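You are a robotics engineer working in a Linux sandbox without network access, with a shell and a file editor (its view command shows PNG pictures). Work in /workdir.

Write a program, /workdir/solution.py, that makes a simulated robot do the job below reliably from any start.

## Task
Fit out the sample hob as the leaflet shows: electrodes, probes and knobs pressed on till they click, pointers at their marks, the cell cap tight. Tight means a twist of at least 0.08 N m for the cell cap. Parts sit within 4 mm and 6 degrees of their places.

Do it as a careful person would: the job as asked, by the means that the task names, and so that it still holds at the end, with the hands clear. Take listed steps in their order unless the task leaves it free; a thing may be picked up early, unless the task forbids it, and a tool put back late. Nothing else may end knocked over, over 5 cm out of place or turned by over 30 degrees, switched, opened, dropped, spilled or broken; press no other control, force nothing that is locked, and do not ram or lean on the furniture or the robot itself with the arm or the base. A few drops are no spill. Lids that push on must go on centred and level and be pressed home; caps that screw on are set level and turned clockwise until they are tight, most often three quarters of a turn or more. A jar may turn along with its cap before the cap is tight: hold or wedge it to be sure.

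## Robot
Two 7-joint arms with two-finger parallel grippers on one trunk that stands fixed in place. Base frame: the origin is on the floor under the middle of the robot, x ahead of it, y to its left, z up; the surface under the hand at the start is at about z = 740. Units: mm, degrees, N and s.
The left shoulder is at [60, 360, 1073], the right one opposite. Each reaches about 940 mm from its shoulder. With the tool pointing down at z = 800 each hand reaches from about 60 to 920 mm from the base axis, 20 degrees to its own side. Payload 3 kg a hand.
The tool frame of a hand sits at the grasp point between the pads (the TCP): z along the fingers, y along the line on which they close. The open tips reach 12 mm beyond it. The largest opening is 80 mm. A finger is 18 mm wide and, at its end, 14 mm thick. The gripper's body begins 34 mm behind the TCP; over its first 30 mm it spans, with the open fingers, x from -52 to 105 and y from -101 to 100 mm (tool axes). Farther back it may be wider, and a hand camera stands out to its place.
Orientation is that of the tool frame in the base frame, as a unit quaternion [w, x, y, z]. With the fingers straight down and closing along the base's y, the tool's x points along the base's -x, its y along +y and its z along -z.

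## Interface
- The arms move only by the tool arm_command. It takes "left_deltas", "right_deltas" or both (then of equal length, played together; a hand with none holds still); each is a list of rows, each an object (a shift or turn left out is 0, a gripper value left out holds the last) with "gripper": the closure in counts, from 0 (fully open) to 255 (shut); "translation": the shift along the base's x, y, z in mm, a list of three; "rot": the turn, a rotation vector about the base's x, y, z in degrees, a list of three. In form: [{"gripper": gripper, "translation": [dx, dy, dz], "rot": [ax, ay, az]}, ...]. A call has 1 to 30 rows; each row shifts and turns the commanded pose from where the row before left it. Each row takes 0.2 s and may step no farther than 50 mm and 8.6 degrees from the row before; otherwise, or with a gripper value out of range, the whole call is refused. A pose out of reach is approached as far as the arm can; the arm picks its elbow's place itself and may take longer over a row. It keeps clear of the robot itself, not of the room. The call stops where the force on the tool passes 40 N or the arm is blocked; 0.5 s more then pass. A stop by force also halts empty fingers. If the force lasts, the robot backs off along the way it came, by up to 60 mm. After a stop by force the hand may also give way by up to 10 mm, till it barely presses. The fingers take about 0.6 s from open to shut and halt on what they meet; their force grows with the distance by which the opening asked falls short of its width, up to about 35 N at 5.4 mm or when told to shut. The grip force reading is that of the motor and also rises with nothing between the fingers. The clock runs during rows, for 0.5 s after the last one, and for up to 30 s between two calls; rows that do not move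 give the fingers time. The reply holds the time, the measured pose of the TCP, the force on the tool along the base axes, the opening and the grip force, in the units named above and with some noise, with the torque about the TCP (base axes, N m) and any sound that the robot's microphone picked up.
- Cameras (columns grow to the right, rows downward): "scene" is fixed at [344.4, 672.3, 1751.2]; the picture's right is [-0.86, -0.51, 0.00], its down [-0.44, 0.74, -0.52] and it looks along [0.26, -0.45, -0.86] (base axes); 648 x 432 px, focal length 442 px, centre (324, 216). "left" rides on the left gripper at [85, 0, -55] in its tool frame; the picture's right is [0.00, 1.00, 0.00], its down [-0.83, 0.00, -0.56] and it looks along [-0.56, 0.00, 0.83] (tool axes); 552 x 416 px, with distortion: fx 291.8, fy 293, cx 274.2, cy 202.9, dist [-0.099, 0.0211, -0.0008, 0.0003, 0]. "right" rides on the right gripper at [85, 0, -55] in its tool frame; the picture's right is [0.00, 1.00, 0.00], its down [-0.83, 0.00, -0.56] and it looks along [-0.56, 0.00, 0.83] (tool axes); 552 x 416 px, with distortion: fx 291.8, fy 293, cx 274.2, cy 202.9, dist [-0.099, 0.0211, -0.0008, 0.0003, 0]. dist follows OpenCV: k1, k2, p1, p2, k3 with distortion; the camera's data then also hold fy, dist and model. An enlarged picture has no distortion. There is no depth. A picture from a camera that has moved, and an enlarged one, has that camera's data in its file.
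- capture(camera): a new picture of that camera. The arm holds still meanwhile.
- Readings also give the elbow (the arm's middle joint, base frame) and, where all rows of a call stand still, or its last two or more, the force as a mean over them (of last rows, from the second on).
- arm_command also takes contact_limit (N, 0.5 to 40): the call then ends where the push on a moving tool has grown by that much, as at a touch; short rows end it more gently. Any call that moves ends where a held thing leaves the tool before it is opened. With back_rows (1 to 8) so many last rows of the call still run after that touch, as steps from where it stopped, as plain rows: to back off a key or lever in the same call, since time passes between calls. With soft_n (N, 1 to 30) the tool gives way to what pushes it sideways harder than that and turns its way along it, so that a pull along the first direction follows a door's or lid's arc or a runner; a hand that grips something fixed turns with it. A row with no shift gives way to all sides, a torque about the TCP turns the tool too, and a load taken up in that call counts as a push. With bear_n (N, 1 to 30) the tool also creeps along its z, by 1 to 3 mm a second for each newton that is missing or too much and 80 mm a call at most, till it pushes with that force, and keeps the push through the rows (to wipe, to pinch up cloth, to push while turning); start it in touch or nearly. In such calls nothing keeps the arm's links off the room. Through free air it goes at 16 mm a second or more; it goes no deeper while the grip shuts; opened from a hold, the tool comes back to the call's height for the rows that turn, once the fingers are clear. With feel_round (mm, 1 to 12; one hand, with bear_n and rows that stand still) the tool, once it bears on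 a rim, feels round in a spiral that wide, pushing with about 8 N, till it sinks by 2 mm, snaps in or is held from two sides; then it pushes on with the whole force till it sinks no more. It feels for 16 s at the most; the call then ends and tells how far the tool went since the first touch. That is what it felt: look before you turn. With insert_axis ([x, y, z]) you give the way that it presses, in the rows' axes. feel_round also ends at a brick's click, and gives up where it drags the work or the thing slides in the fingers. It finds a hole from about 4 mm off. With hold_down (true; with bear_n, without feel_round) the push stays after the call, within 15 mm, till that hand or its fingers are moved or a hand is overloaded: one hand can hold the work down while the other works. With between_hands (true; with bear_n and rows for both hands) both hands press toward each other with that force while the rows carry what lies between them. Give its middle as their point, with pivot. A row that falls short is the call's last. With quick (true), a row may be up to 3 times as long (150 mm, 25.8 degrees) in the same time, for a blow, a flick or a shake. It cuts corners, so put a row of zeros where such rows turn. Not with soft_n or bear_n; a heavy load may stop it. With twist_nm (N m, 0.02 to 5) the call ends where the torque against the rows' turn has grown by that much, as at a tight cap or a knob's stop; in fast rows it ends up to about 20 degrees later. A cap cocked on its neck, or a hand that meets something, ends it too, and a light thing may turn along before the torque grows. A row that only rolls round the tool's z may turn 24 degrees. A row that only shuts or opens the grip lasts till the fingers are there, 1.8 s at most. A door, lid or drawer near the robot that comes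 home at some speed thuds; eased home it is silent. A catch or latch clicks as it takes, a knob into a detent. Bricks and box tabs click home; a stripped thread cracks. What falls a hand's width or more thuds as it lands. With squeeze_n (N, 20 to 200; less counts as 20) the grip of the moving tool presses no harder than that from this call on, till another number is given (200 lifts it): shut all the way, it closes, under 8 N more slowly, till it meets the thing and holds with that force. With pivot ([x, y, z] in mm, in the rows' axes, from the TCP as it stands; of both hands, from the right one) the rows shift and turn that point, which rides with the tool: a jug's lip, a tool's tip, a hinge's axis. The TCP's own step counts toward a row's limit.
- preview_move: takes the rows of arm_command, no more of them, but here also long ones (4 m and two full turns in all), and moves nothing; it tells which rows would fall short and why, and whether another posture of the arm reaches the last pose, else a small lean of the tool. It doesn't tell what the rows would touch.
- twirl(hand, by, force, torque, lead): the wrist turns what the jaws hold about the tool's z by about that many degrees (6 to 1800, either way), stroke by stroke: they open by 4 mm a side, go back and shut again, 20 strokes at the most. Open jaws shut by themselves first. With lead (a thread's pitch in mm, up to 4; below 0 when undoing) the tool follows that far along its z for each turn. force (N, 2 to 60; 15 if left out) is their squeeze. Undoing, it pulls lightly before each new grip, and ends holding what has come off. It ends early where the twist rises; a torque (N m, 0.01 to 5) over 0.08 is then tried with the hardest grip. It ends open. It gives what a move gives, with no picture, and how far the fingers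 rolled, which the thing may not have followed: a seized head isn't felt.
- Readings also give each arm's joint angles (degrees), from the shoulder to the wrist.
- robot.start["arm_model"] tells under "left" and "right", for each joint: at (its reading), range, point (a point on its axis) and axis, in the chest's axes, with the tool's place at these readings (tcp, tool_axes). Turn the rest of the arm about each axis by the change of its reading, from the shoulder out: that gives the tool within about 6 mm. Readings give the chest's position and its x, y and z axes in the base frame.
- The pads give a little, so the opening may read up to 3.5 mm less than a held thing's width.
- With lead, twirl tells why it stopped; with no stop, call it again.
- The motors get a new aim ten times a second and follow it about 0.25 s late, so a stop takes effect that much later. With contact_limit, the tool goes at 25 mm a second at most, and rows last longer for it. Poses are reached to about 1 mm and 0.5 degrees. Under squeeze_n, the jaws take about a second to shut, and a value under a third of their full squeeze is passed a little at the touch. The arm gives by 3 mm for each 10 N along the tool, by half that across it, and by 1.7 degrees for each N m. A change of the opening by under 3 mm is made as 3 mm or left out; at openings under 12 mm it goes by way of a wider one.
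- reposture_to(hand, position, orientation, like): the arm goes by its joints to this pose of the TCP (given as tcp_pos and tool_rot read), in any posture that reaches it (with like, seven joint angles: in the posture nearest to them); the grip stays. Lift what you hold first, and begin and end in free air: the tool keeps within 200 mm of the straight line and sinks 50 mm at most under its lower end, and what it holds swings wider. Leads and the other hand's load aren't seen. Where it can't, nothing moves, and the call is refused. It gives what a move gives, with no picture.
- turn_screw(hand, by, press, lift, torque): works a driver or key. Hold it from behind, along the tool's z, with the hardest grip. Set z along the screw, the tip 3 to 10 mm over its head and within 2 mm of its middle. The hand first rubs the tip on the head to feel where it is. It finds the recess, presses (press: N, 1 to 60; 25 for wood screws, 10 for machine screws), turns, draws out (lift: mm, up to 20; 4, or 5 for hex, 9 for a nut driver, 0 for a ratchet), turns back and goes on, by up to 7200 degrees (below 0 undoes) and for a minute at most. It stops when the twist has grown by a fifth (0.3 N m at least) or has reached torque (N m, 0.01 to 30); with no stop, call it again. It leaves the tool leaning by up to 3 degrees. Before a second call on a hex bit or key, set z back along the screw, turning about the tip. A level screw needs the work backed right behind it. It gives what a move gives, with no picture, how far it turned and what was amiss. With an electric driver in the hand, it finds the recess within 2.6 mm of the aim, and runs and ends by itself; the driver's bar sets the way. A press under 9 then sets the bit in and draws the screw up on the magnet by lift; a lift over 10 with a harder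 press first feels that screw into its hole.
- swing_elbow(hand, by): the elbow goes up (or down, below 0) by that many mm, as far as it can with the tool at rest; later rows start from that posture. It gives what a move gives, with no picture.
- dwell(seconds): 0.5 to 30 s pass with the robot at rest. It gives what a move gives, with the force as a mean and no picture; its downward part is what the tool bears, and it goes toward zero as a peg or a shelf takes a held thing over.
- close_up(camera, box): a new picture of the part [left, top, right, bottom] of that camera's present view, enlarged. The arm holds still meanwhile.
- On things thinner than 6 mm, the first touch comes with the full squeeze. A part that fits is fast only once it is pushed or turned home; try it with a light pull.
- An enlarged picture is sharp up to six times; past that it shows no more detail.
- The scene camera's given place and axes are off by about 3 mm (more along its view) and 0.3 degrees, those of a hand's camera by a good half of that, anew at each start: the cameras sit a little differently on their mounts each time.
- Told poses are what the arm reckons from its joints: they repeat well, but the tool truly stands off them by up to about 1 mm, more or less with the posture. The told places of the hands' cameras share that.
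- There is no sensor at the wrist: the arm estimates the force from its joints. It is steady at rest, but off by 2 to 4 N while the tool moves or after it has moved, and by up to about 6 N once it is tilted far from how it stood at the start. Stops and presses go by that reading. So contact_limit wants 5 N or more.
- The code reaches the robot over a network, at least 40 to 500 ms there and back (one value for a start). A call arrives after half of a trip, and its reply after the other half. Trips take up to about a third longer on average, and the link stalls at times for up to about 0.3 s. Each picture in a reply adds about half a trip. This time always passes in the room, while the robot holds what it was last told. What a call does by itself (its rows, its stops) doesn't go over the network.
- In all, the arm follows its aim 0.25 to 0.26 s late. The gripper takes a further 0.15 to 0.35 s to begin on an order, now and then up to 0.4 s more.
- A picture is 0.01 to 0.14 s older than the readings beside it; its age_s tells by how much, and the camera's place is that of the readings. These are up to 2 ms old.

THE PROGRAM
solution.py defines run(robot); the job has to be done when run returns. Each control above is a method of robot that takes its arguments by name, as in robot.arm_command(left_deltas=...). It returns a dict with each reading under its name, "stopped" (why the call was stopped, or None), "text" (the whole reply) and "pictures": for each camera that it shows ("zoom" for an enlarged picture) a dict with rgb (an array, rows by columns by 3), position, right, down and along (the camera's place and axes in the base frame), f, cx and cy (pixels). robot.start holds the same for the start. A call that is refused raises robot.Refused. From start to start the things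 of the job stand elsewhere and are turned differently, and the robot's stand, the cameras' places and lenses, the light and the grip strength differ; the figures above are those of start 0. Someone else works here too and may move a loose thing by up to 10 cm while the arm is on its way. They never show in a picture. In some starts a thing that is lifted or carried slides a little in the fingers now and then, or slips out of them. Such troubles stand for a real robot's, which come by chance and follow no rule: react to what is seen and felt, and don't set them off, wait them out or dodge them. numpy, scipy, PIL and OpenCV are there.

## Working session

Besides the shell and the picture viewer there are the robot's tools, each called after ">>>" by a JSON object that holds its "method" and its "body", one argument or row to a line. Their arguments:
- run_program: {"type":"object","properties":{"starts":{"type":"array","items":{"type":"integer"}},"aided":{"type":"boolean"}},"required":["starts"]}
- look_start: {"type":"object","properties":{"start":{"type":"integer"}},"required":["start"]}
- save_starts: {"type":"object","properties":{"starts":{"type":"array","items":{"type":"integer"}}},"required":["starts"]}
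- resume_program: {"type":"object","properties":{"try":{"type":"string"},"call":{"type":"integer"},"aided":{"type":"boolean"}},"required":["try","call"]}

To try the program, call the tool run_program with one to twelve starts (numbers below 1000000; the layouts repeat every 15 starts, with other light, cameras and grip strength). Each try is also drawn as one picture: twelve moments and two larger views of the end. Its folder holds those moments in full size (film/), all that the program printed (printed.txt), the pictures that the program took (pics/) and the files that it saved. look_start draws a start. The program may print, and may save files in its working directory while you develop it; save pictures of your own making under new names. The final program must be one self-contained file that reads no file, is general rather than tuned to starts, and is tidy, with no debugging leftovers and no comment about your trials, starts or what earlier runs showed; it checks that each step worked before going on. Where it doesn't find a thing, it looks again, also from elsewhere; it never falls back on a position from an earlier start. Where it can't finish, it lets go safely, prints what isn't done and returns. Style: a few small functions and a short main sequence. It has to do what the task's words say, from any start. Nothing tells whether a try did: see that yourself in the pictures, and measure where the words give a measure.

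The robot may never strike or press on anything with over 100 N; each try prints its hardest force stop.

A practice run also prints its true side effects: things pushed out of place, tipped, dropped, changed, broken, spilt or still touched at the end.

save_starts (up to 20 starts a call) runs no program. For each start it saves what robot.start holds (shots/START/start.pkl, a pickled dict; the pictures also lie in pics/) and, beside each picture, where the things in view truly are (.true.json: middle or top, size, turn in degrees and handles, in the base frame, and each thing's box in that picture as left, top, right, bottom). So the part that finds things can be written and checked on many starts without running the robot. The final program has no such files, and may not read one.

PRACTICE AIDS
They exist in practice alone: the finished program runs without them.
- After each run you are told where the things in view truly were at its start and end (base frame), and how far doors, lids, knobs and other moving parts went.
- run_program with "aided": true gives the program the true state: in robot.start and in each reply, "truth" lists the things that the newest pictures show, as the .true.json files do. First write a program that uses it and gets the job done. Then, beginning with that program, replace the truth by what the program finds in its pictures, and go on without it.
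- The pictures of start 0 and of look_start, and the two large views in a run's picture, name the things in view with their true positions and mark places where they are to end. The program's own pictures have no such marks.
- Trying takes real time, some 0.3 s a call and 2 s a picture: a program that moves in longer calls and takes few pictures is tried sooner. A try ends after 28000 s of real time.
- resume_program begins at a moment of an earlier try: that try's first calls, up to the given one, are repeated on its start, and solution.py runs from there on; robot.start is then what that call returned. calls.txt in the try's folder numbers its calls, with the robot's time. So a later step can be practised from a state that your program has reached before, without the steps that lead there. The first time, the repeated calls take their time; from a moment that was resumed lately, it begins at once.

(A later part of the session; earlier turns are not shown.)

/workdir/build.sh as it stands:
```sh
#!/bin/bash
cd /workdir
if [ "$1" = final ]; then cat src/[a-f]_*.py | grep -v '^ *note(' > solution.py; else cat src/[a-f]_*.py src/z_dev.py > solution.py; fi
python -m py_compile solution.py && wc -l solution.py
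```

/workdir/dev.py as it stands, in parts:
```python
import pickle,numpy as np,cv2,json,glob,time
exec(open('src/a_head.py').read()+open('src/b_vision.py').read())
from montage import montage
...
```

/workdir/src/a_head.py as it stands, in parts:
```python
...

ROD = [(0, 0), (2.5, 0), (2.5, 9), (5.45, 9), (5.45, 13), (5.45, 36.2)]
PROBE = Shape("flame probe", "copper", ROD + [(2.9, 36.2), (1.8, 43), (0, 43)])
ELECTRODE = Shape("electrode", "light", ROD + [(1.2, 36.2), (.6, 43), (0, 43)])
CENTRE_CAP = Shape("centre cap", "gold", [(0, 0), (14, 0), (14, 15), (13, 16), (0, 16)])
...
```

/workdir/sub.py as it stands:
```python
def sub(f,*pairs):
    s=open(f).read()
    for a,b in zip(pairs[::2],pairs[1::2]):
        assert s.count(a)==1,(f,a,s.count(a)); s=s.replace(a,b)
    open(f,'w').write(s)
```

View /workdir/m.png

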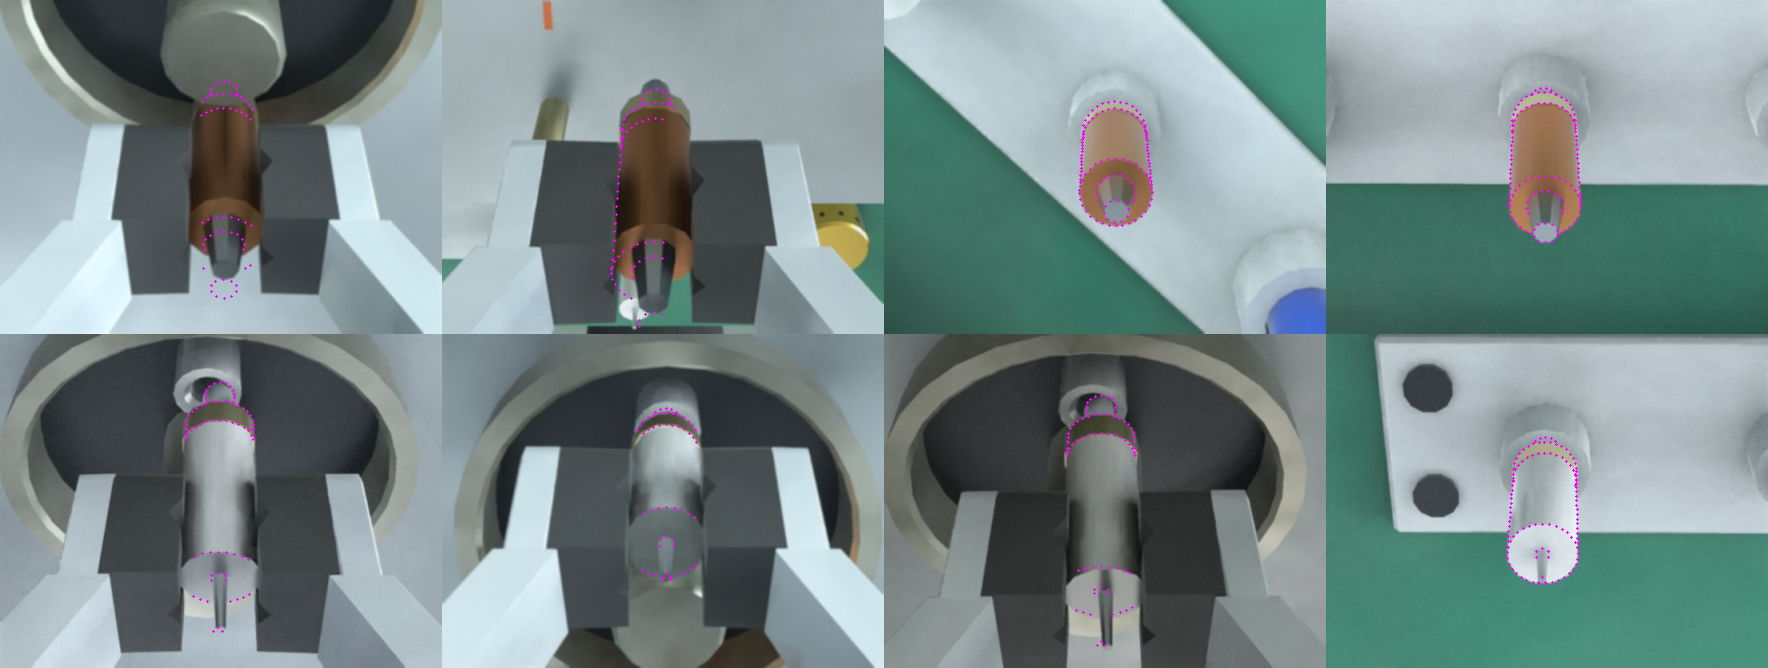

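```bash
cd /workdir && python - <<'EOF'
from sub import sub
sub('src/a_head.py','ROD = [(0, 0), (2.5, 0), (2.5, 9), (5.45, 9), (5.45, 13), (5.45, 36.2)]','ROD = [(0, 0), (2.2, 0), (2.5, 8.5), (5.45, 8.5), (5.45, 12.6), (5.45, 36.1)]',
'[(2.9, 36.2), (1.8, 43)','[(2.9, 36.1), (1.8, 43)','[(1.2, 36.2), (.6, 43)','[(1.1, 36.1), (.6, 43)')
EOF
./build.sh
```

```text
1171 solution.py
```

>>> {"method": "run_program", "body": {
  "starts": [0,1,2,3,4,5,6,7,8,9,12,13],
  "aided": true
}}

```text
start 0: the program ran to its end; ended at 752 s after 392 calls; force stops 0; side effects: none; picture: runs/016_start0/film.png
truly, at the start (base frame, mm): drip pan middle [618.0, 442.0, 747.0], turned -95.0 degrees; burner crown middle [826.0, 608.0, 753.0], turned -99.0 degrees; flame ring middle [700.0, 588.0, 746.0], turned -80.0 degrees; centre cap middle [567.0, 276.0, 748.0], turned -73.0 degrees; pan support middle [821.0, 422.0, 769.0], turned -89.0 degrees; knob seal middle [577.0, 565.0, 743.0], turned -80.0 degrees; drip pan middle [619.0, -253.0, 747.0], turned -89.0 degrees; burner crown middle [820.0, -385.0, 753.0], turned -118.0 degrees; flame ring middle [687.0, -418.0, 746.0], turned -102.0 degrees; centre cap middle [583.0, -77.0, 748.0], turned -71.0 degrees; pan support middle [865.0, -225.0, 769.0], turned -86.0 degrees; knob seal middle [589.0, -390.0, 743.0], turned -106.0 degrees; igniter cell middle [588.0, 100.0, 769.0], turned -90.0 degrees; burner electrode middle [588.0, 195.0, 767.0], turned -90.0 degrees; flame probe middle [588.0, 150.0, 767.0], turned -90.0 degrees; pointer knob middle [588.0, 328.0, 751.0], turned -90.0 degrees
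truly, at the end (base frame, mm): drip pan middle [810.0, 222.0, 805.0], turned -98.0 degrees; burner crown middle [811.0, 222.0, 816.0], turned -99.0 degrees; flame ring middle [811.0, 222.0, 828.0], turned -94.0 degrees; centre cap middle [810.0, 221.0, 828.0], turned -72.0 degrees; pan support middle [811.0, 222.0, 827.0], turned -90.0 degrees; knob seal middle [577.0, 566.0, 743.0], turned -76.0 degrees; drip pan middle [810.0, -23.0, 809.0], turned -94.0 degrees; burner crown middle [810.0, -22.0, 816.0], turned -118.0 degrees; flame ring middle [810.0, -23.0, 828.0], turned -103.0 degrees; centre cap middle [810.0, -22.0, 828.0], turned -71.0 degrees; pan support middle [865.0, -228.0, 769.0], turned -86.0 degrees; knob seal middle [686.0, 25.0, 801.0], turned -106.0 degrees; burner electrode middle [832.0, 222.0, 822.0], turned -90.0 degrees; flame probe middle [789.0, 222.0, 822.0], turned -90.0 degrees; pointer knob middle [685.0, 175.0, 817.0], turned -89.0 degrees; burner electrode middle [893.0, -14.0, 804.0], turned -82.0 degrees

start 1: the program ran to its end; ended at 801 s after 410 calls; force stops 0; side effects: none; picture: runs/016_start1/film.png
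truly, at the start (base frame, mm): drip pan middle [632.0, 445.0, 747.0], turned -93.0 degrees; burner crown middle [844.0, 590.0, 753.0], turned -70.0 degrees; flame ring middle [707.0, 625.0, 746.0], turned -88.0 degrees; centre cap middle [576.0, 262.0, 748.0], turned -59.0 degrees; pan support middle [830.0, 435.0, 769.0], turned -90.0 degrees; knob seal middle [610.0, 593.0, 743.0], turned -99.0 degrees; drip pan middle [679.0, -258.0, 747.0], turned -89.0 degrees; burner crown middle [846.0, -406.0, 753.0], turned -54.0 degrees; flame ring middle [688.0, -402.0, 746.0], turned -81.0 degrees; centre cap middle [568.0, -64.0, 748.0], turned -69.0 degrees; pan support middle [858.0, -228.0, 769.0], turned -100.0 degrees; knob seal middle [593.0, -411.0, 743.0], turned -96.0 degrees; igniter cell middle [588.0, 100.0, 769.0], turned -90.0 degrees; burner electrode middle [588.0, 195.0, 767.0], turned -90.0 degrees; flame probe middle [588.0, 150.0, 767.0], turned -90.0 degrees; pointer knob middle [569.0, 327.0, 751.0], turned -99.0 degrees
truly, at the end (base frame, mm): drip pan middle [811.0, 222.0, 805.0], turned -94.0 degrees; burner crown middle [810.0, 221.0, 816.0], turned -69.0 degrees; flame ring middle [809.0, 221.0, 828.0], turned -88.0 degrees; centre cap middle [810.0, 222.0, 828.0], turned -59.0 degrees; pan support middle [810.0, 221.0, 827.0], turned -90.0 degrees; knob seal middle [685.0, 174.0, 801.0], turned -103.0 degrees; drip pan middle [810.0, -24.0, 805.0], turned -93.0 degrees; burner crown middle [810.0, -22.0, 816.0], turned -53.0 degrees; flame ring middle [810.0, -22.0, 828.0], turned -82.0 degrees; centre cap middle [810.0, -22.0, 828.0], turned -70.0 degrees; pan support middle [811.0, -24.0, 827.0], turned -90.0 degrees; knob seal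 middle [684.0, 25.0, 801.0], turned -100.0 degrees; igniter cell middle [685.0, 100.0, 797.0], turned -99.0 degrees; burner electrode middle [831.0, 222.0, 822.0], turned -90.0 degrees; flame probe middle [789.0, 222.0, 822.0], turned -91.0 degrees; pointer knob middle [685.0, 175.0, 817.0], turned -89.0 degrees

start 2: the program ran to its end; ended at 800 s after 408 calls; force stops 0; side effects: none; picture: runs/016_start2/film.png
truly, at the start (base frame, mm): drip pan middle [641.0, 436.0, 747.0], turned -86.0 degrees; burner crown middle [865.0, 623.0, 753.0], turned -120.0 degrees; flame ring middle [702.0, 585.0, 746.0], turned -76.0 degrees; centre cap middle [597.0, 275.0, 748.0], turned -122.0 degrees; pan support middle [830.0, 422.0, 769.0], turned -88.0 degrees; knob seal middle [568.0, 552.0, 743.0], turned -82.0 degrees; drip pan middle [648.0, -247.0, 747.0], turned -81.0 degrees; burner crown middle [872.0, -410.0, 753.0], turned -103.0 degrees; flame ring middle [708.0, -410.0, 746.0], turned -92.0 degrees; centre cap middle [561.0, -73.0, 748.0], turned -69.0 degrees; pan support middle [844.0, -233.0, 769.0], turned -96.0 degrees; knob seal middle [597.0, -373.0, 743.0], turned -53.0 degrees; igniter cell middle [588.0, 100.0, 769.0], turned -90.0 degrees; burner electrode middle [588.0, 195.0, 767.0], turned -90.0 degrees; flame probe middle [588.0, 150.0, 767.0], turned -90.0 degrees; pointer knob middle [588.0, 328.0, 751.0], turned -90.0 degrees
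truly, at the end (base frame, mm): drip pan middle [810.0, 222.0, 805.0], turned -83.0 degrees; burner crown middle [810.0, 222.0, 816.0], turned -120.0 degrees; flame ring middle [810.0, 223.0, 828.0], turned -77.0 degrees; centre cap middle [811.0, 222.0, 828.0], turned -122.0 degrees; pan support middle [811.0, 221.0, 827.0], turned -90.0 degrees; knob seal middle [685.0, 176.0, 801.0], turned -81.0 degrees; drip pan middle [811.0, -21.0, 805.0], turned -83.0 degrees; burner crown middle [809.0, -22.0, 816.0], turned -102.0 degrees; flame ring middle [809.0, -22.0, 828.0], turned -94.0 degrees; centre cap middle [810.0, -22.0, 828.0], turned -81.0 degrees; pan support middle [812.0, -20.0, 827.0], turned -90.0 degrees; knob seal middle [686.0, 25.0, 801.0], turned -68.0 degrees; igniter cell middle [686.0, 100.0, 797.0], turned -90.0 degrees; burner electrode middle [832.0, 222.0, 822.0], turned -90.0 degrees; flame probe middle [789.0, 222.0, 822.0], turned -90.0 degrees; pointer knob middle [685.0, 175.0, 817.0], turned -90.0 degrees

start 3: the program ran to its end; ended at 681 s after 402 calls; force stops 0; side effects: none; picture: runs/016_start3/film.png
truly, at the start (base frame, mm): drip pan middle [623.0, 443.0, 747.0], turned -100.0 degrees; burner crown middle [902.0, 621.0, 753.0], turned -60.0 degrees; flame ring middle [689.0, 623.0, 746.0], turned -82.0 degrees; centre cap middle [599.0, 277.0, 748.0], turned -100.0 degrees; pan support middle [821.0, 427.0, 769.0], turned -89.0 degrees; knob seal middle [569.0, 588.0, 743.0], turned -78.0 degrees; drip pan middle [624.0, -245.0, 747.0], turned -100.0 degrees; burner crown middle [874.0, -424.0, 753.0], turned -78.0 degrees; flame ring middle [704.0, -410.0, 746.0], turned -109.0 degrees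; centre cap middle [602.0, -60.0, 748.0], turned -72.0 degrees; pan support middle [845.0, -232.0, 769.0], turned -91.0 degrees; knob seal middle [587.0, -375.0, 743.0], turned -54.0 degrees; igniter cell middle [588.0, 100.0, 769.0], turned -90.0 degrees; burner electrode middle [588.0, 195.0, 767.0], turned -90.0 degrees; flame probe middle [588.0, 150.0, 767.0], turned -90.0 degrees; pointer knob middle [595.0, 328.0, 751.0], turned -90.0 degrees
truly, at the end (base frame, mm): drip pan middle [811.0, 222.0, 805.0], turned -96.0 degrees; burner crown middle [811.0, 221.0, 816.0], turned -60.0 degrees; flame ring middle [810.0, 221.0, 828.0], turned -82.0 degrees; centre cap middle [811.0, 222.0, 828.0], turned -100.0 degrees; pan support middle [811.0, 223.0, 827.0], turned -90.0 degrees; knob seal middle [685.0, 175.0, 801.0], turned -78.0 degrees; drip pan middle [810.0, -23.0, 805.0], turned -100.0 degrees; burner crown middle [810.0, -21.0, 816.0], turned -78.0 degrees; flame ring middle [809.0, -21.0, 828.0], turned -111.0 degrees; centre cap middle [810.0, -22.0, 828.0], turned -71.0 degrees; pan support middle [811.0, -23.0, 827.0], turned -90.0 degrees; igniter cell middle [685.0, 101.0, 797.0], turned -90.0 degrees; burner electrode middle [832.0, 222.0, 823.0], turned -94.0 degrees; flame probe middle [789.0, 222.0, 822.0], turned -90.0 degrees; pointer knob middle [685.0, 175.0, 817.0], turned -90.0 degrees; burner electrode middle [832.0, -22.0, 822.0], turned -90.0 degrees

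start 4: the program ran to its end; ended at 576 s after 377 calls; force stops 0; side effects: none; picture: runs/016_start4/film.png
truly, at the start (base frame, mm): drip pan middle [614.0, 432.0, 747.0], turned -92.0 degrees; burner crown middle [862.0, 616.0, 753.0], turned -66.0 degrees; flame ring middle [702.0, 589.0, 746.0], turned -99.0 degrees; centre cap middle [562.0, 260.0, 748.0], turned -69.0 degrees; pan support middle [818.0, 436.0, 769.0], turned -92.0 degrees; knob seal middle [593.0, 611.0, 743.0], turned -121.0 degrees; drip pan middle [651.0, -248.0, 747.0], turned -98.0 degrees; burner crown middle [832.0, -393.0, 753.0], turned -83.0 degrees; flame ring middle [706.0, -417.0, 746.0], turned -79.0 degrees; centre cap middle [564.0, -59.0, 748.0], turned -82.0 degrees; pan support middle [846.0, -237.0, 769.0], turned -84.0 degrees; knob seal middle [586.0, -409.0, 743.0], turned -84.0 degrees; igniter cell middle [588.0, 100.0, 769.0], turned -90.0 degrees; burner electrode middle [588.0, 195.0, 767.0], turned -90.0 degrees; flame probe middle [588.0, 150.0, 767.0], turned -90.0 degrees; pointer knob middle [593.0, 316.0, 751.0], turned -99.0 degrees
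truly, at the end (base frame, mm): drip pan middle [811.0, 223.0, 805.0], turned -93.0 degrees; burner crown middle [810.0, 222.0, 816.0], turned -67.0 degrees; flame ring middle [811.0, 222.0, 828.0], turned -99.0 degrees; centre cap middle [811.0, 222.0, 828.0], turned -69.0 degrees; pan support middle [811.0, 222.0, 827.0], turned -90.0 degrees; knob seal middle [685.0, 175.0, 801.0], turned -121.0 degrees; drip pan middle [810.0, -23.0, 805.0], turned -94.0 degrees; burner crown middle [811.0, -22.0, 816.0], turned -83.0 degrees; flame ring middle [810.0, -22.0, 828.0], turned -76.0 degrees; centre cap middle [810.0, -21.0, 828.0], turned -83.0 degrees; pan support middle [810.0, -23.0, 827.0], turned -90.0 degrees; knob seal middle [643.0, -400.0, 743.0], turned -82.0 degrees; igniter cell middle [685.0, 100.0, 797.0], turned -90.0 degrees; pointer knob middle [685.0, 175.0, 817.0], turned -90.0 degrees; flame probe middle [789.0, -22.0, 822.0], turned -90.0 degrees; pointer knob middle [685.0, 25.0, 817.0], turned -91.0 degrees

start 5: the program ran to its end; ended at 757 s after 436 calls; force stops 1, the hardest at 40 N; side effects: none; picture: runs/016_start5/film.png
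truly, at the start (base frame, mm): drip pan middle [634.0, 437.0, 747.0], turned -90.0 degrees; burner crown middle [827.0, 621.0, 753.0], turned -100.0 degrees; flame ring middle [688.0, 600.0, 746.0], turned -108.0 degrees; centre cap middle [555.0, 258.0, 748.0], turned -78.0 degrees; pan support middle [830.0, 435.0, 769.0], turned -90.0 degrees; knob seal middle [587.0, 560.0, 743.0], turned -107.0 degrees; drip pan middle [628.0, -234.0, 747.0], turned -88.0 degrees; burner crown middle [890.0, -400.0, 753.0], turned -82.0 degrees; flame ring middle [711.0, -429.0, 746.0], turned -95.0 degrees; centre cap middle [586.0, -66.0, 748.0], turned -91.0 degrees; pan support middle [826.0, -225.0, 769.0], turned -97.0 degrees; knob seal middle [592.0, -397.0, 743.0], turned -88.0 degrees; igniter cell middle [588.0, 100.0, 769.0], turned -90.0 degrees; burner electrode middle [588.0, 195.0, 767.0], turned -90.0 degrees; flame probe middle [588.0, 150.0, 767.0], turned -90.0 degrees; pointer knob middle [611.0, 305.0, 751.0], turned -99.0 degrees
truly, at the end (base frame, mm): drip pan middle [811.0, 222.0, 805.0], turned -90.0 degrees; burner crown middle [806.0, 222.0, 825.0], turned -99.0 degrees; flame ring middle [828.0, 620.0, 746.0], turned -77.0 degrees; centre cap middle [811.0, 222.0, 828.0], turned -76.0 degrees; pan support middle [811.0, 220.0, 827.0], turned -88.0 degrees; knob seal middle [685.0, 175.0, 801.0], turned -112.0 degrees; drip pan middle [810.0, -22.0, 811.0], turned -91.0 degrees; burner crown middle [810.0, -21.0, 816.0], turned -82.0 degrees; flame ring middle [809.0, -22.0, 829.0], turned -112.0 degrees; centre cap middle [810.0, -22.0, 828.0], turned -90.0 degrees; pan support middle [809.0, -24.0, 833.0], turned -90.0 degrees; knob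 seal middle [592.0, -398.0, 743.0], turned -84.0 degrees; igniter cell middle [685.0, 100.0, 797.0], turned -90.0 degrees; burner electrode middle [842.0, 221.0, 815.0], turned -96.0 degrees; flame probe middle [789.0, 222.0, 822.0], turned -89.0 degrees; pointer knob middle [685.0, 175.0, 817.0], turned -90.0 degrees

start 6: the program ran to its end; ended at 273 s after 188 calls; force stops 0; side effects: none; picture: runs/016_start6/film.png
truly, at the start (base frame, mm): drip pan middle [635.0, 454.0, 747.0], turned -88.0 degrees; burner crown middle [833.0, 626.0, 753.0], turned -124.0 degrees; flame ring middle [713.0, 629.0, 746.0], turned -91.0 degrees; centre cap middle [612.0, 277.0, 748.0], turned -80.0 degrees; pan support middle [827.0, 432.0, 769.0], turned -92.0 degrees; knob seal middle [616.0, 587.0, 743.0], turned -64.0 degrees; drip pan middle [676.0, -243.0, 747.0], turned -99.0 degrees; burner crown middle [835.0, -402.0, 753.0], turned -83.0 degrees; flame ring middle [706.0, -406.0, 746.0], turned -77.0 degrees; centre cap middle [559.0, -76.0, 748.0], turned -85.0 degrees; pan support middle [863.0, -247.0, 769.0], turned -94.0 degrees; knob seal middle [592.0, -391.0, 743.0], turned -70.0 degrees; igniter cell middle [588.0, 100.0, 769.0], turned -90.0 degrees; burner electrode middle [588.0, 195.0, 767.0], turned -90.0 degrees; flame probe middle [588.0, 150.0, 767.0], turned -90.0 degrees; pointer knob middle [608.0, 343.0, 751.0], turned -69.0 degrees
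truly, at the end (base frame, mm): drip pan middle [635.0, 454.0, 747.0], turned -88.0 degrees; burner crown middle [833.0, 626.0, 753.0], turned -124.0 degrees; flame ring middle [713.0, 629.0, 746.0], turned -91.0 degrees; centre cap middle [612.0, 277.0, 748.0], turned -80.0 degrees; pan support middle [827.0, 432.0, 769.0], turned -92.0 degrees; knob seal middle [616.0, 587.0, 743.0], turned -64.0 degrees; drip pan middle [810.0, -22.0, 805.0], turned -95.0 degrees; burner crown middle [835.0, -402.0, 753.0], turned -83.0 degrees; flame ring middle [706.0, -406.0, 746.0], turned -77.0 degrees; centre cap middle [806.0, -46.0, 813.0], turned 41.0 degrees; pan support middle [863.0, -247.0, 769.0], turned -94.0 degrees; knob seal middle [592.0, -391.0, 743.0], turned -70.0 degrees; igniter cell middle [587.0, 100.0, 769.0], turned -90.0 degrees; burner electrode middle [832.0, 222.0, 823.0], turned -110.0 degrees; flame probe middle [789.0, 222.0, 822.0], turned -90.0 degrees; pointer knob middle [608.0, 343.0, 751.0], turned -69.0 degrees
CRASH

start 7: the program ran to its end; ended at 650 s after 355 calls; force stops 0; side effects: none; picture: runs/016_start7/film.png
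truly, at the start (base frame, mm): drip pan middle [615.0, 436.0, 747.0], turned -90.0 degrees; burner crown middle [850.0, 614.0, 753.0], turned -57.0 degrees; flame ring middle [707.0, 597.0, 746.0], turned -91.0 degrees; centre cap middle [607.0, 266.0, 748.0], turned -61.0 degrees; pan support middle [817.0, 440.0, 769.0], turned -89.0 degrees; knob seal middle [562.0, 569.0, 743.0], turned -95.0 degrees; drip pan middle [653.0, -255.0, 747.0], turned -87.0 degrees; burner crown middle [918.0, -399.0, 753.0], turned -64.0 degrees; flame ring middle [700.0, -421.0, 746.0], turned -104.0 degrees; centre cap middle [575.0, -76.0, 748.0], turned -99.0 degrees; pan support middle [835.0, -232.0, 769.0], turned -92.0 degrees; knob seal middle [582.0, -401.0, 743.0], turned -78.0 degrees; igniter cell middle [588.0, 100.0, 769.0], turned -90.0 degrees; burner electrode middle [588.0, 195.0, 767.0], turned -90.0 degrees; flame probe middle [588.0, 150.0, 767.0], turned -90.0 degrees; pointer knob middle [603.0, 325.0, 751.0], turned -79.0 degrees
truly, at the end (base frame, mm): drip pan middle [811.0, 223.0, 805.0], turned -90.0 degrees; burner crown middle [810.0, 222.0, 816.0], turned -57.0 degrees; flame ring middle [810.0, 221.0, 828.0], turned -122.0 degrees; centre cap middle [810.0, 222.0, 828.0], turned -62.0 degrees; pan support middle [811.0, 222.0, 827.0], turned -90.0 degrees; knob seal middle [685.0, 174.0, 801.0], turned -99.0 degrees; drip pan middle [809.0, -22.0, 805.0], turned -93.0 degrees; burner crown middle [810.0, -22.0, 816.0], turned -67.0 degrees; flame ring middle [810.0, -22.0, 828.0], turned -106.0 degrees; centre cap middle [810.0, -22.0, 828.0], turned -99.0 degrees; pan support middle [809.0, -22.0, 827.0], turned -90.0 degrees; knob seal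 middle [685.0, 26.0, 801.0], turned -75.0 degrees; igniter cell middle [685.0, 99.0, 797.0], turned -90.0 degrees; burner electrode middle [832.0, 222.0, 822.0], turned -90.0 degrees; flame probe middle [789.0, 222.0, 822.0], turned -90.0 degrees; pointer knob middle [685.0, 175.0, 817.0], turned -90.0 degrees

start 8: the program ran to its end; ended at 371 s after 241 calls; force stops 0; side effects: none; picture: runs/016_start8/film.png
truly, at the start (base frame, mm): drip pan middle [638.0, 447.0, 747.0], turned -99.0 degrees; burner crown middle [846.0, 604.0, 753.0], turned -104.0 degrees; flame ring middle [693.0, 596.0, 746.0], turned -98.0 degrees; centre cap middle [566.0, 258.0, 748.0], turned -89.0 degrees; pan support middle [827.0, 435.0, 769.0], turned -91.0 degrees; knob seal middle [573.0, 608.0, 743.0], turned -89.0 degrees; drip pan middle [627.0, -235.0, 747.0], turned -90.0 degrees; burner crown middle [868.0, -407.0, 753.0], turned -112.0 degrees; flame ring middle [690.0, -371.0, 746.0], turned -93.0 degrees; centre cap middle [596.0, -61.0, 748.0], turned -92.0 degrees; pan support middle [918.0, -238.0, 769.0], turned -88.0 degrees; knob seal middle [593.0, -363.0, 743.0], turned -98.0 degrees; igniter cell middle [588.0, 100.0, 769.0], turned -90.0 degrees; burner electrode middle [588.0, 195.0, 767.0], turned -90.0 degrees; flame probe middle [588.0, 150.0, 767.0], turned -90.0 degrees; pointer knob middle [578.0, 329.0, 751.0], turned -105.0 degrees
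truly, at the end (base frame, mm): drip pan middle [809.0, 223.0, 805.0], turned -101.0 degrees; burner crown middle [810.0, 222.0, 816.0], turned -104.0 degrees; flame ring middle [693.0, 596.0, 746.0], turned -98.0 degrees; centre cap middle [810.0, 222.0, 828.0], turned -89.0 degrees; pan support middle [827.0, 435.0, 769.0], turned -91.0 degrees; knob seal middle [573.0, 608.0, 743.0], turned -89.0 degrees; drip pan middle [811.0, -24.0, 805.0], turned -94.0 degrees; burner crown middle [809.0, -23.0, 824.0], turned -112.0 degrees; flame ring middle [690.0, -371.0, 746.0], turned -93.0 degrees; centre cap middle [812.0, -24.0, 842.0], turned -92.0 degrees; pan support middle [918.0, -238.0, 769.0], turned -88.0 degrees; knob seal middle [593.0, -363.0, 743.0], turned -98.0 degrees; igniter cell middle [588.0, 100.0, 769.0], turned -75.0 degrees; burner electrode middle [832.0, 222.0, 822.0], turned -90.0 degrees; flame probe middle [789.0, 222.0, 822.0], turned -90.0 degrees; pointer knob middle [578.0, 329.0, 751.0], turned -105.0 degrees
CRASH

start 9: the program ran to its end; ended at 694 s after 418 calls; force stops 2, the hardest at 42 N; side effects: none; picture: runs/016_start9/film.png
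truly, at the start (base frame, mm): drip pan middle [621.0, 454.0, 747.0], turned -95.0 degrees; burner crown middle [861.0, 562.0, 753.0], turned -89.0 degrees; flame ring middle [694.0, 610.0, 746.0], turned -84.0 degrees; centre cap middle [568.0, 275.0, 748.0], turned -86.0 degrees; pan support middle [831.0, 424.0, 769.0], turned -90.0 degrees; knob seal middle [578.0, 580.0, 743.0], turned -89.0 degrees; drip pan middle [634.0, -249.0, 747.0], turned -77.0 degrees; burner crown middle [842.0, -409.0, 753.0], turned -64.0 degrees; flame ring middle [701.0, -419.0, 746.0], turned -79.0 degrees; centre cap middle [610.0, -59.0, 748.0], turned -71.0 degrees; pan support middle [861.0, -242.0, 769.0], turned -87.0 degrees; knob seal middle [595.0, -371.0, 743.0], turned -90.0 degrees; igniter cell middle [588.0, 100.0, 769.0], turned -90.0 degrees; burner electrode middle [588.0, 195.0, 767.0], turned -90.0 degrees; flame probe middle [588.0, 150.0, 767.0], turned -90.0 degrees; pointer knob middle [607.0, 332.0, 751.0], turned -87.0 degrees
truly, at the end (base frame, mm): drip pan middle [811.0, 223.0, 805.0], turned -101.0 degrees; burner crown middle [810.0, 222.0, 816.0], turned -89.0 degrees; flame ring middle [810.0, 222.0, 828.0], turned -84.0 degrees; centre cap middle [810.0, 222.0, 828.0], turned -86.0 degrees; pan support middle [812.0, 223.0, 827.0], turned -92.0 degrees; knob seal middle [689.0, 174.0, 817.0], turned -64.0 degrees; drip pan middle [810.0, -22.0, 805.0], turned -73.0 degrees; burner crown middle [810.0, -22.0, 816.0], turned -64.0 degrees; flame ring middle [811.0, -22.0, 828.0], turned -77.0 degrees; centre cap middle [810.0, -22.0, 828.0], turned -71.0 degrees; pan support middle [810.0, -21.0, 827.0], turned -90.0 degrees; knob seal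 middle [707.0, 41.0, 801.0], turned -111.0 degrees; burner electrode middle [832.0, 222.0, 822.0], turned -90.0 degrees; flame probe middle [789.0, 222.0, 822.0], turned -90.0 degrees; pointer knob middle [743.0, 155.0, 809.0], turned -106.0 degrees; burner electrode middle [831.0, -22.0, 822.0], turned -90.0 degrees

start 12: the program ran to its end; ended at 742 s after 413 calls; force stops 0; side effects: none; picture: runs/016_start12/film.png
truly, at the start (base frame, mm): drip pan middle [645.0, 430.0, 747.0], turned -90.0 degrees; burner crown middle [868.0, 605.0, 753.0], turned -95.0 degrees; flame ring middle [695.0, 620.0, 746.0], turned -109.0 degrees; centre cap middle [565.0, 259.0, 748.0], turned -75.0 degrees; pan support middle [819.0, 429.0, 769.0], turned -86.0 degrees; knob seal middle [571.0, 560.0, 743.0], turned -84.0 degrees; drip pan middle [645.0, -230.0, 747.0], turned -90.0 degrees; burner crown middle [835.0, -404.0, 753.0], turned -113.0 degrees; flame ring middle [709.0, -376.0, 746.0], turned -102.0 degrees; centre cap middle [604.0, -76.0, 748.0], turned -106.0 degrees; pan support middle [870.0, -230.0, 769.0], turned -79.0 degrees; knob seal middle [580.0, -408.0, 743.0], turned -96.0 degrees; igniter cell middle [588.0, 100.0, 769.0], turned -90.0 degrees; burner electrode middle [588.0, 195.0, 767.0], turned -90.0 degrees; flame probe middle [588.0, 150.0, 767.0], turned -90.0 degrees; pointer knob middle [583.0, 315.0, 751.0], turned -90.0 degrees
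truly, at the end (base frame, mm): drip pan middle [809.0, 224.0, 805.0], turned -93.0 degrees; burner crown middle [810.0, 222.0, 816.0], turned -95.0 degrees; flame ring middle [809.0, 223.0, 828.0], turned -108.0 degrees; centre cap middle [810.0, 222.0, 828.0], turned -75.0 degrees; pan support middle [811.0, 223.0, 827.0], turned -90.0 degrees; knob seal middle [685.0, 176.0, 801.0], turned -82.0 degrees; drip pan middle [811.0, -24.0, 805.0], turned -93.0 degrees; burner crown middle [810.0, -22.0, 816.0], turned -113.0 degrees; flame ring middle [810.0, -22.0, 828.0], turned -103.0 degrees; centre cap middle [810.0, -21.0, 828.0], turned -105.0 degrees; pan support middle [811.0, -22.0, 827.0], turned 0.0 degrees; knob seal middle [686.0, 25.0, 801.0], turned -97.0 degrees; igniter cell middle [685.0, 99.0, 797.0], turned -90.0 degrees; burner electrode middle [822.0, 233.0, 810.0], turned -179.0 degrees; flame probe middle [789.0, 222.0, 822.0], turned -89.0 degrees; pointer knob middle [685.0, 175.0, 817.0], turned -90.0 degrees

start 13: the program ran to its end; ended at 719 s after 417 calls; force stops 0; side effects: none; picture: runs/016_start13/film.png
truly, at the start (base frame, mm): drip pan middle [645.0, 430.0, 747.0], turned -90.0 degrees; burner crown middle [871.0, 607.0, 753.0], turned -93.0 degrees; flame ring middle [695.0, 577.0, 746.0], turned -86.0 degrees; centre cap middle [604.0, 261.0, 748.0], turned -91.0 degrees; pan support middle [817.0, 428.0, 769.0], turned -95.0 degrees; knob seal middle [582.0, 565.0, 743.0], turned -71.0 degrees; drip pan middle [677.0, -235.0, 747.0], turned -90.0 degrees; burner crown middle [851.0, -417.0, 753.0], turned -74.0 degrees; flame ring middle [707.0, -381.0, 746.0], turned -84.0 degrees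; centre cap middle [587.0, -70.0, 748.0], turned -101.0 degrees; pan support middle [868.0, -240.0, 769.0], turned -87.0 degrees; knob seal middle [563.0, -404.0, 743.0], turned -94.0 degrees; igniter cell middle [588.0, 100.0, 769.0], turned -90.0 degrees; burner electrode middle [588.0, 195.0, 767.0], turned -90.0 degrees; flame probe middle [588.0, 150.0, 767.0], turned -90.0 degrees; pointer knob middle [612.0, 310.0, 751.0], turned -90.0 degrees
truly, at the end (base frame, mm): drip pan middle [809.0, 222.0, 805.0], turned -94.0 degrees; flame ring middle [809.0, 224.0, 828.0], turned -85.0 degrees; centre cap middle [604.0, 261.0, 748.0], turned -91.0 degrees; pan support middle [811.0, 223.0, 827.0], turned -90.0 degrees; knob seal middle [685.0, 175.0, 801.0], turned -67.0 degrees; drip pan middle [811.0, -24.0, 805.0], turned -93.0 degrees; flame ring middle [704.0, -385.0, 746.0], turned -82.0 degrees; centre cap middle [809.0, -22.0, 828.0], turned -97.0 degrees; pan support middle [810.0, -23.0, 827.0], turned -90.0 degrees; igniter cell middle [685.0, 100.0, 797.0], turned -91.0 degrees; burner electrode middle [810.0, 207.0, 806.0], turned 23.0 degrees; flame probe middle [789.0, 222.0, 822.0], turned -90.0 degrees; pointer knob middle [685.0, 175.0, 817.0], turned -90.0 degrees; burner electrode middle [832.0, -22.0, 823.0], turned -100.0 degrees; flame probe middle [770.0, -51.0, 807.0], turned 68.0 degrees; cell cap middle [685.0, 100.0, 814.0], turned 73.0 degrees
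```

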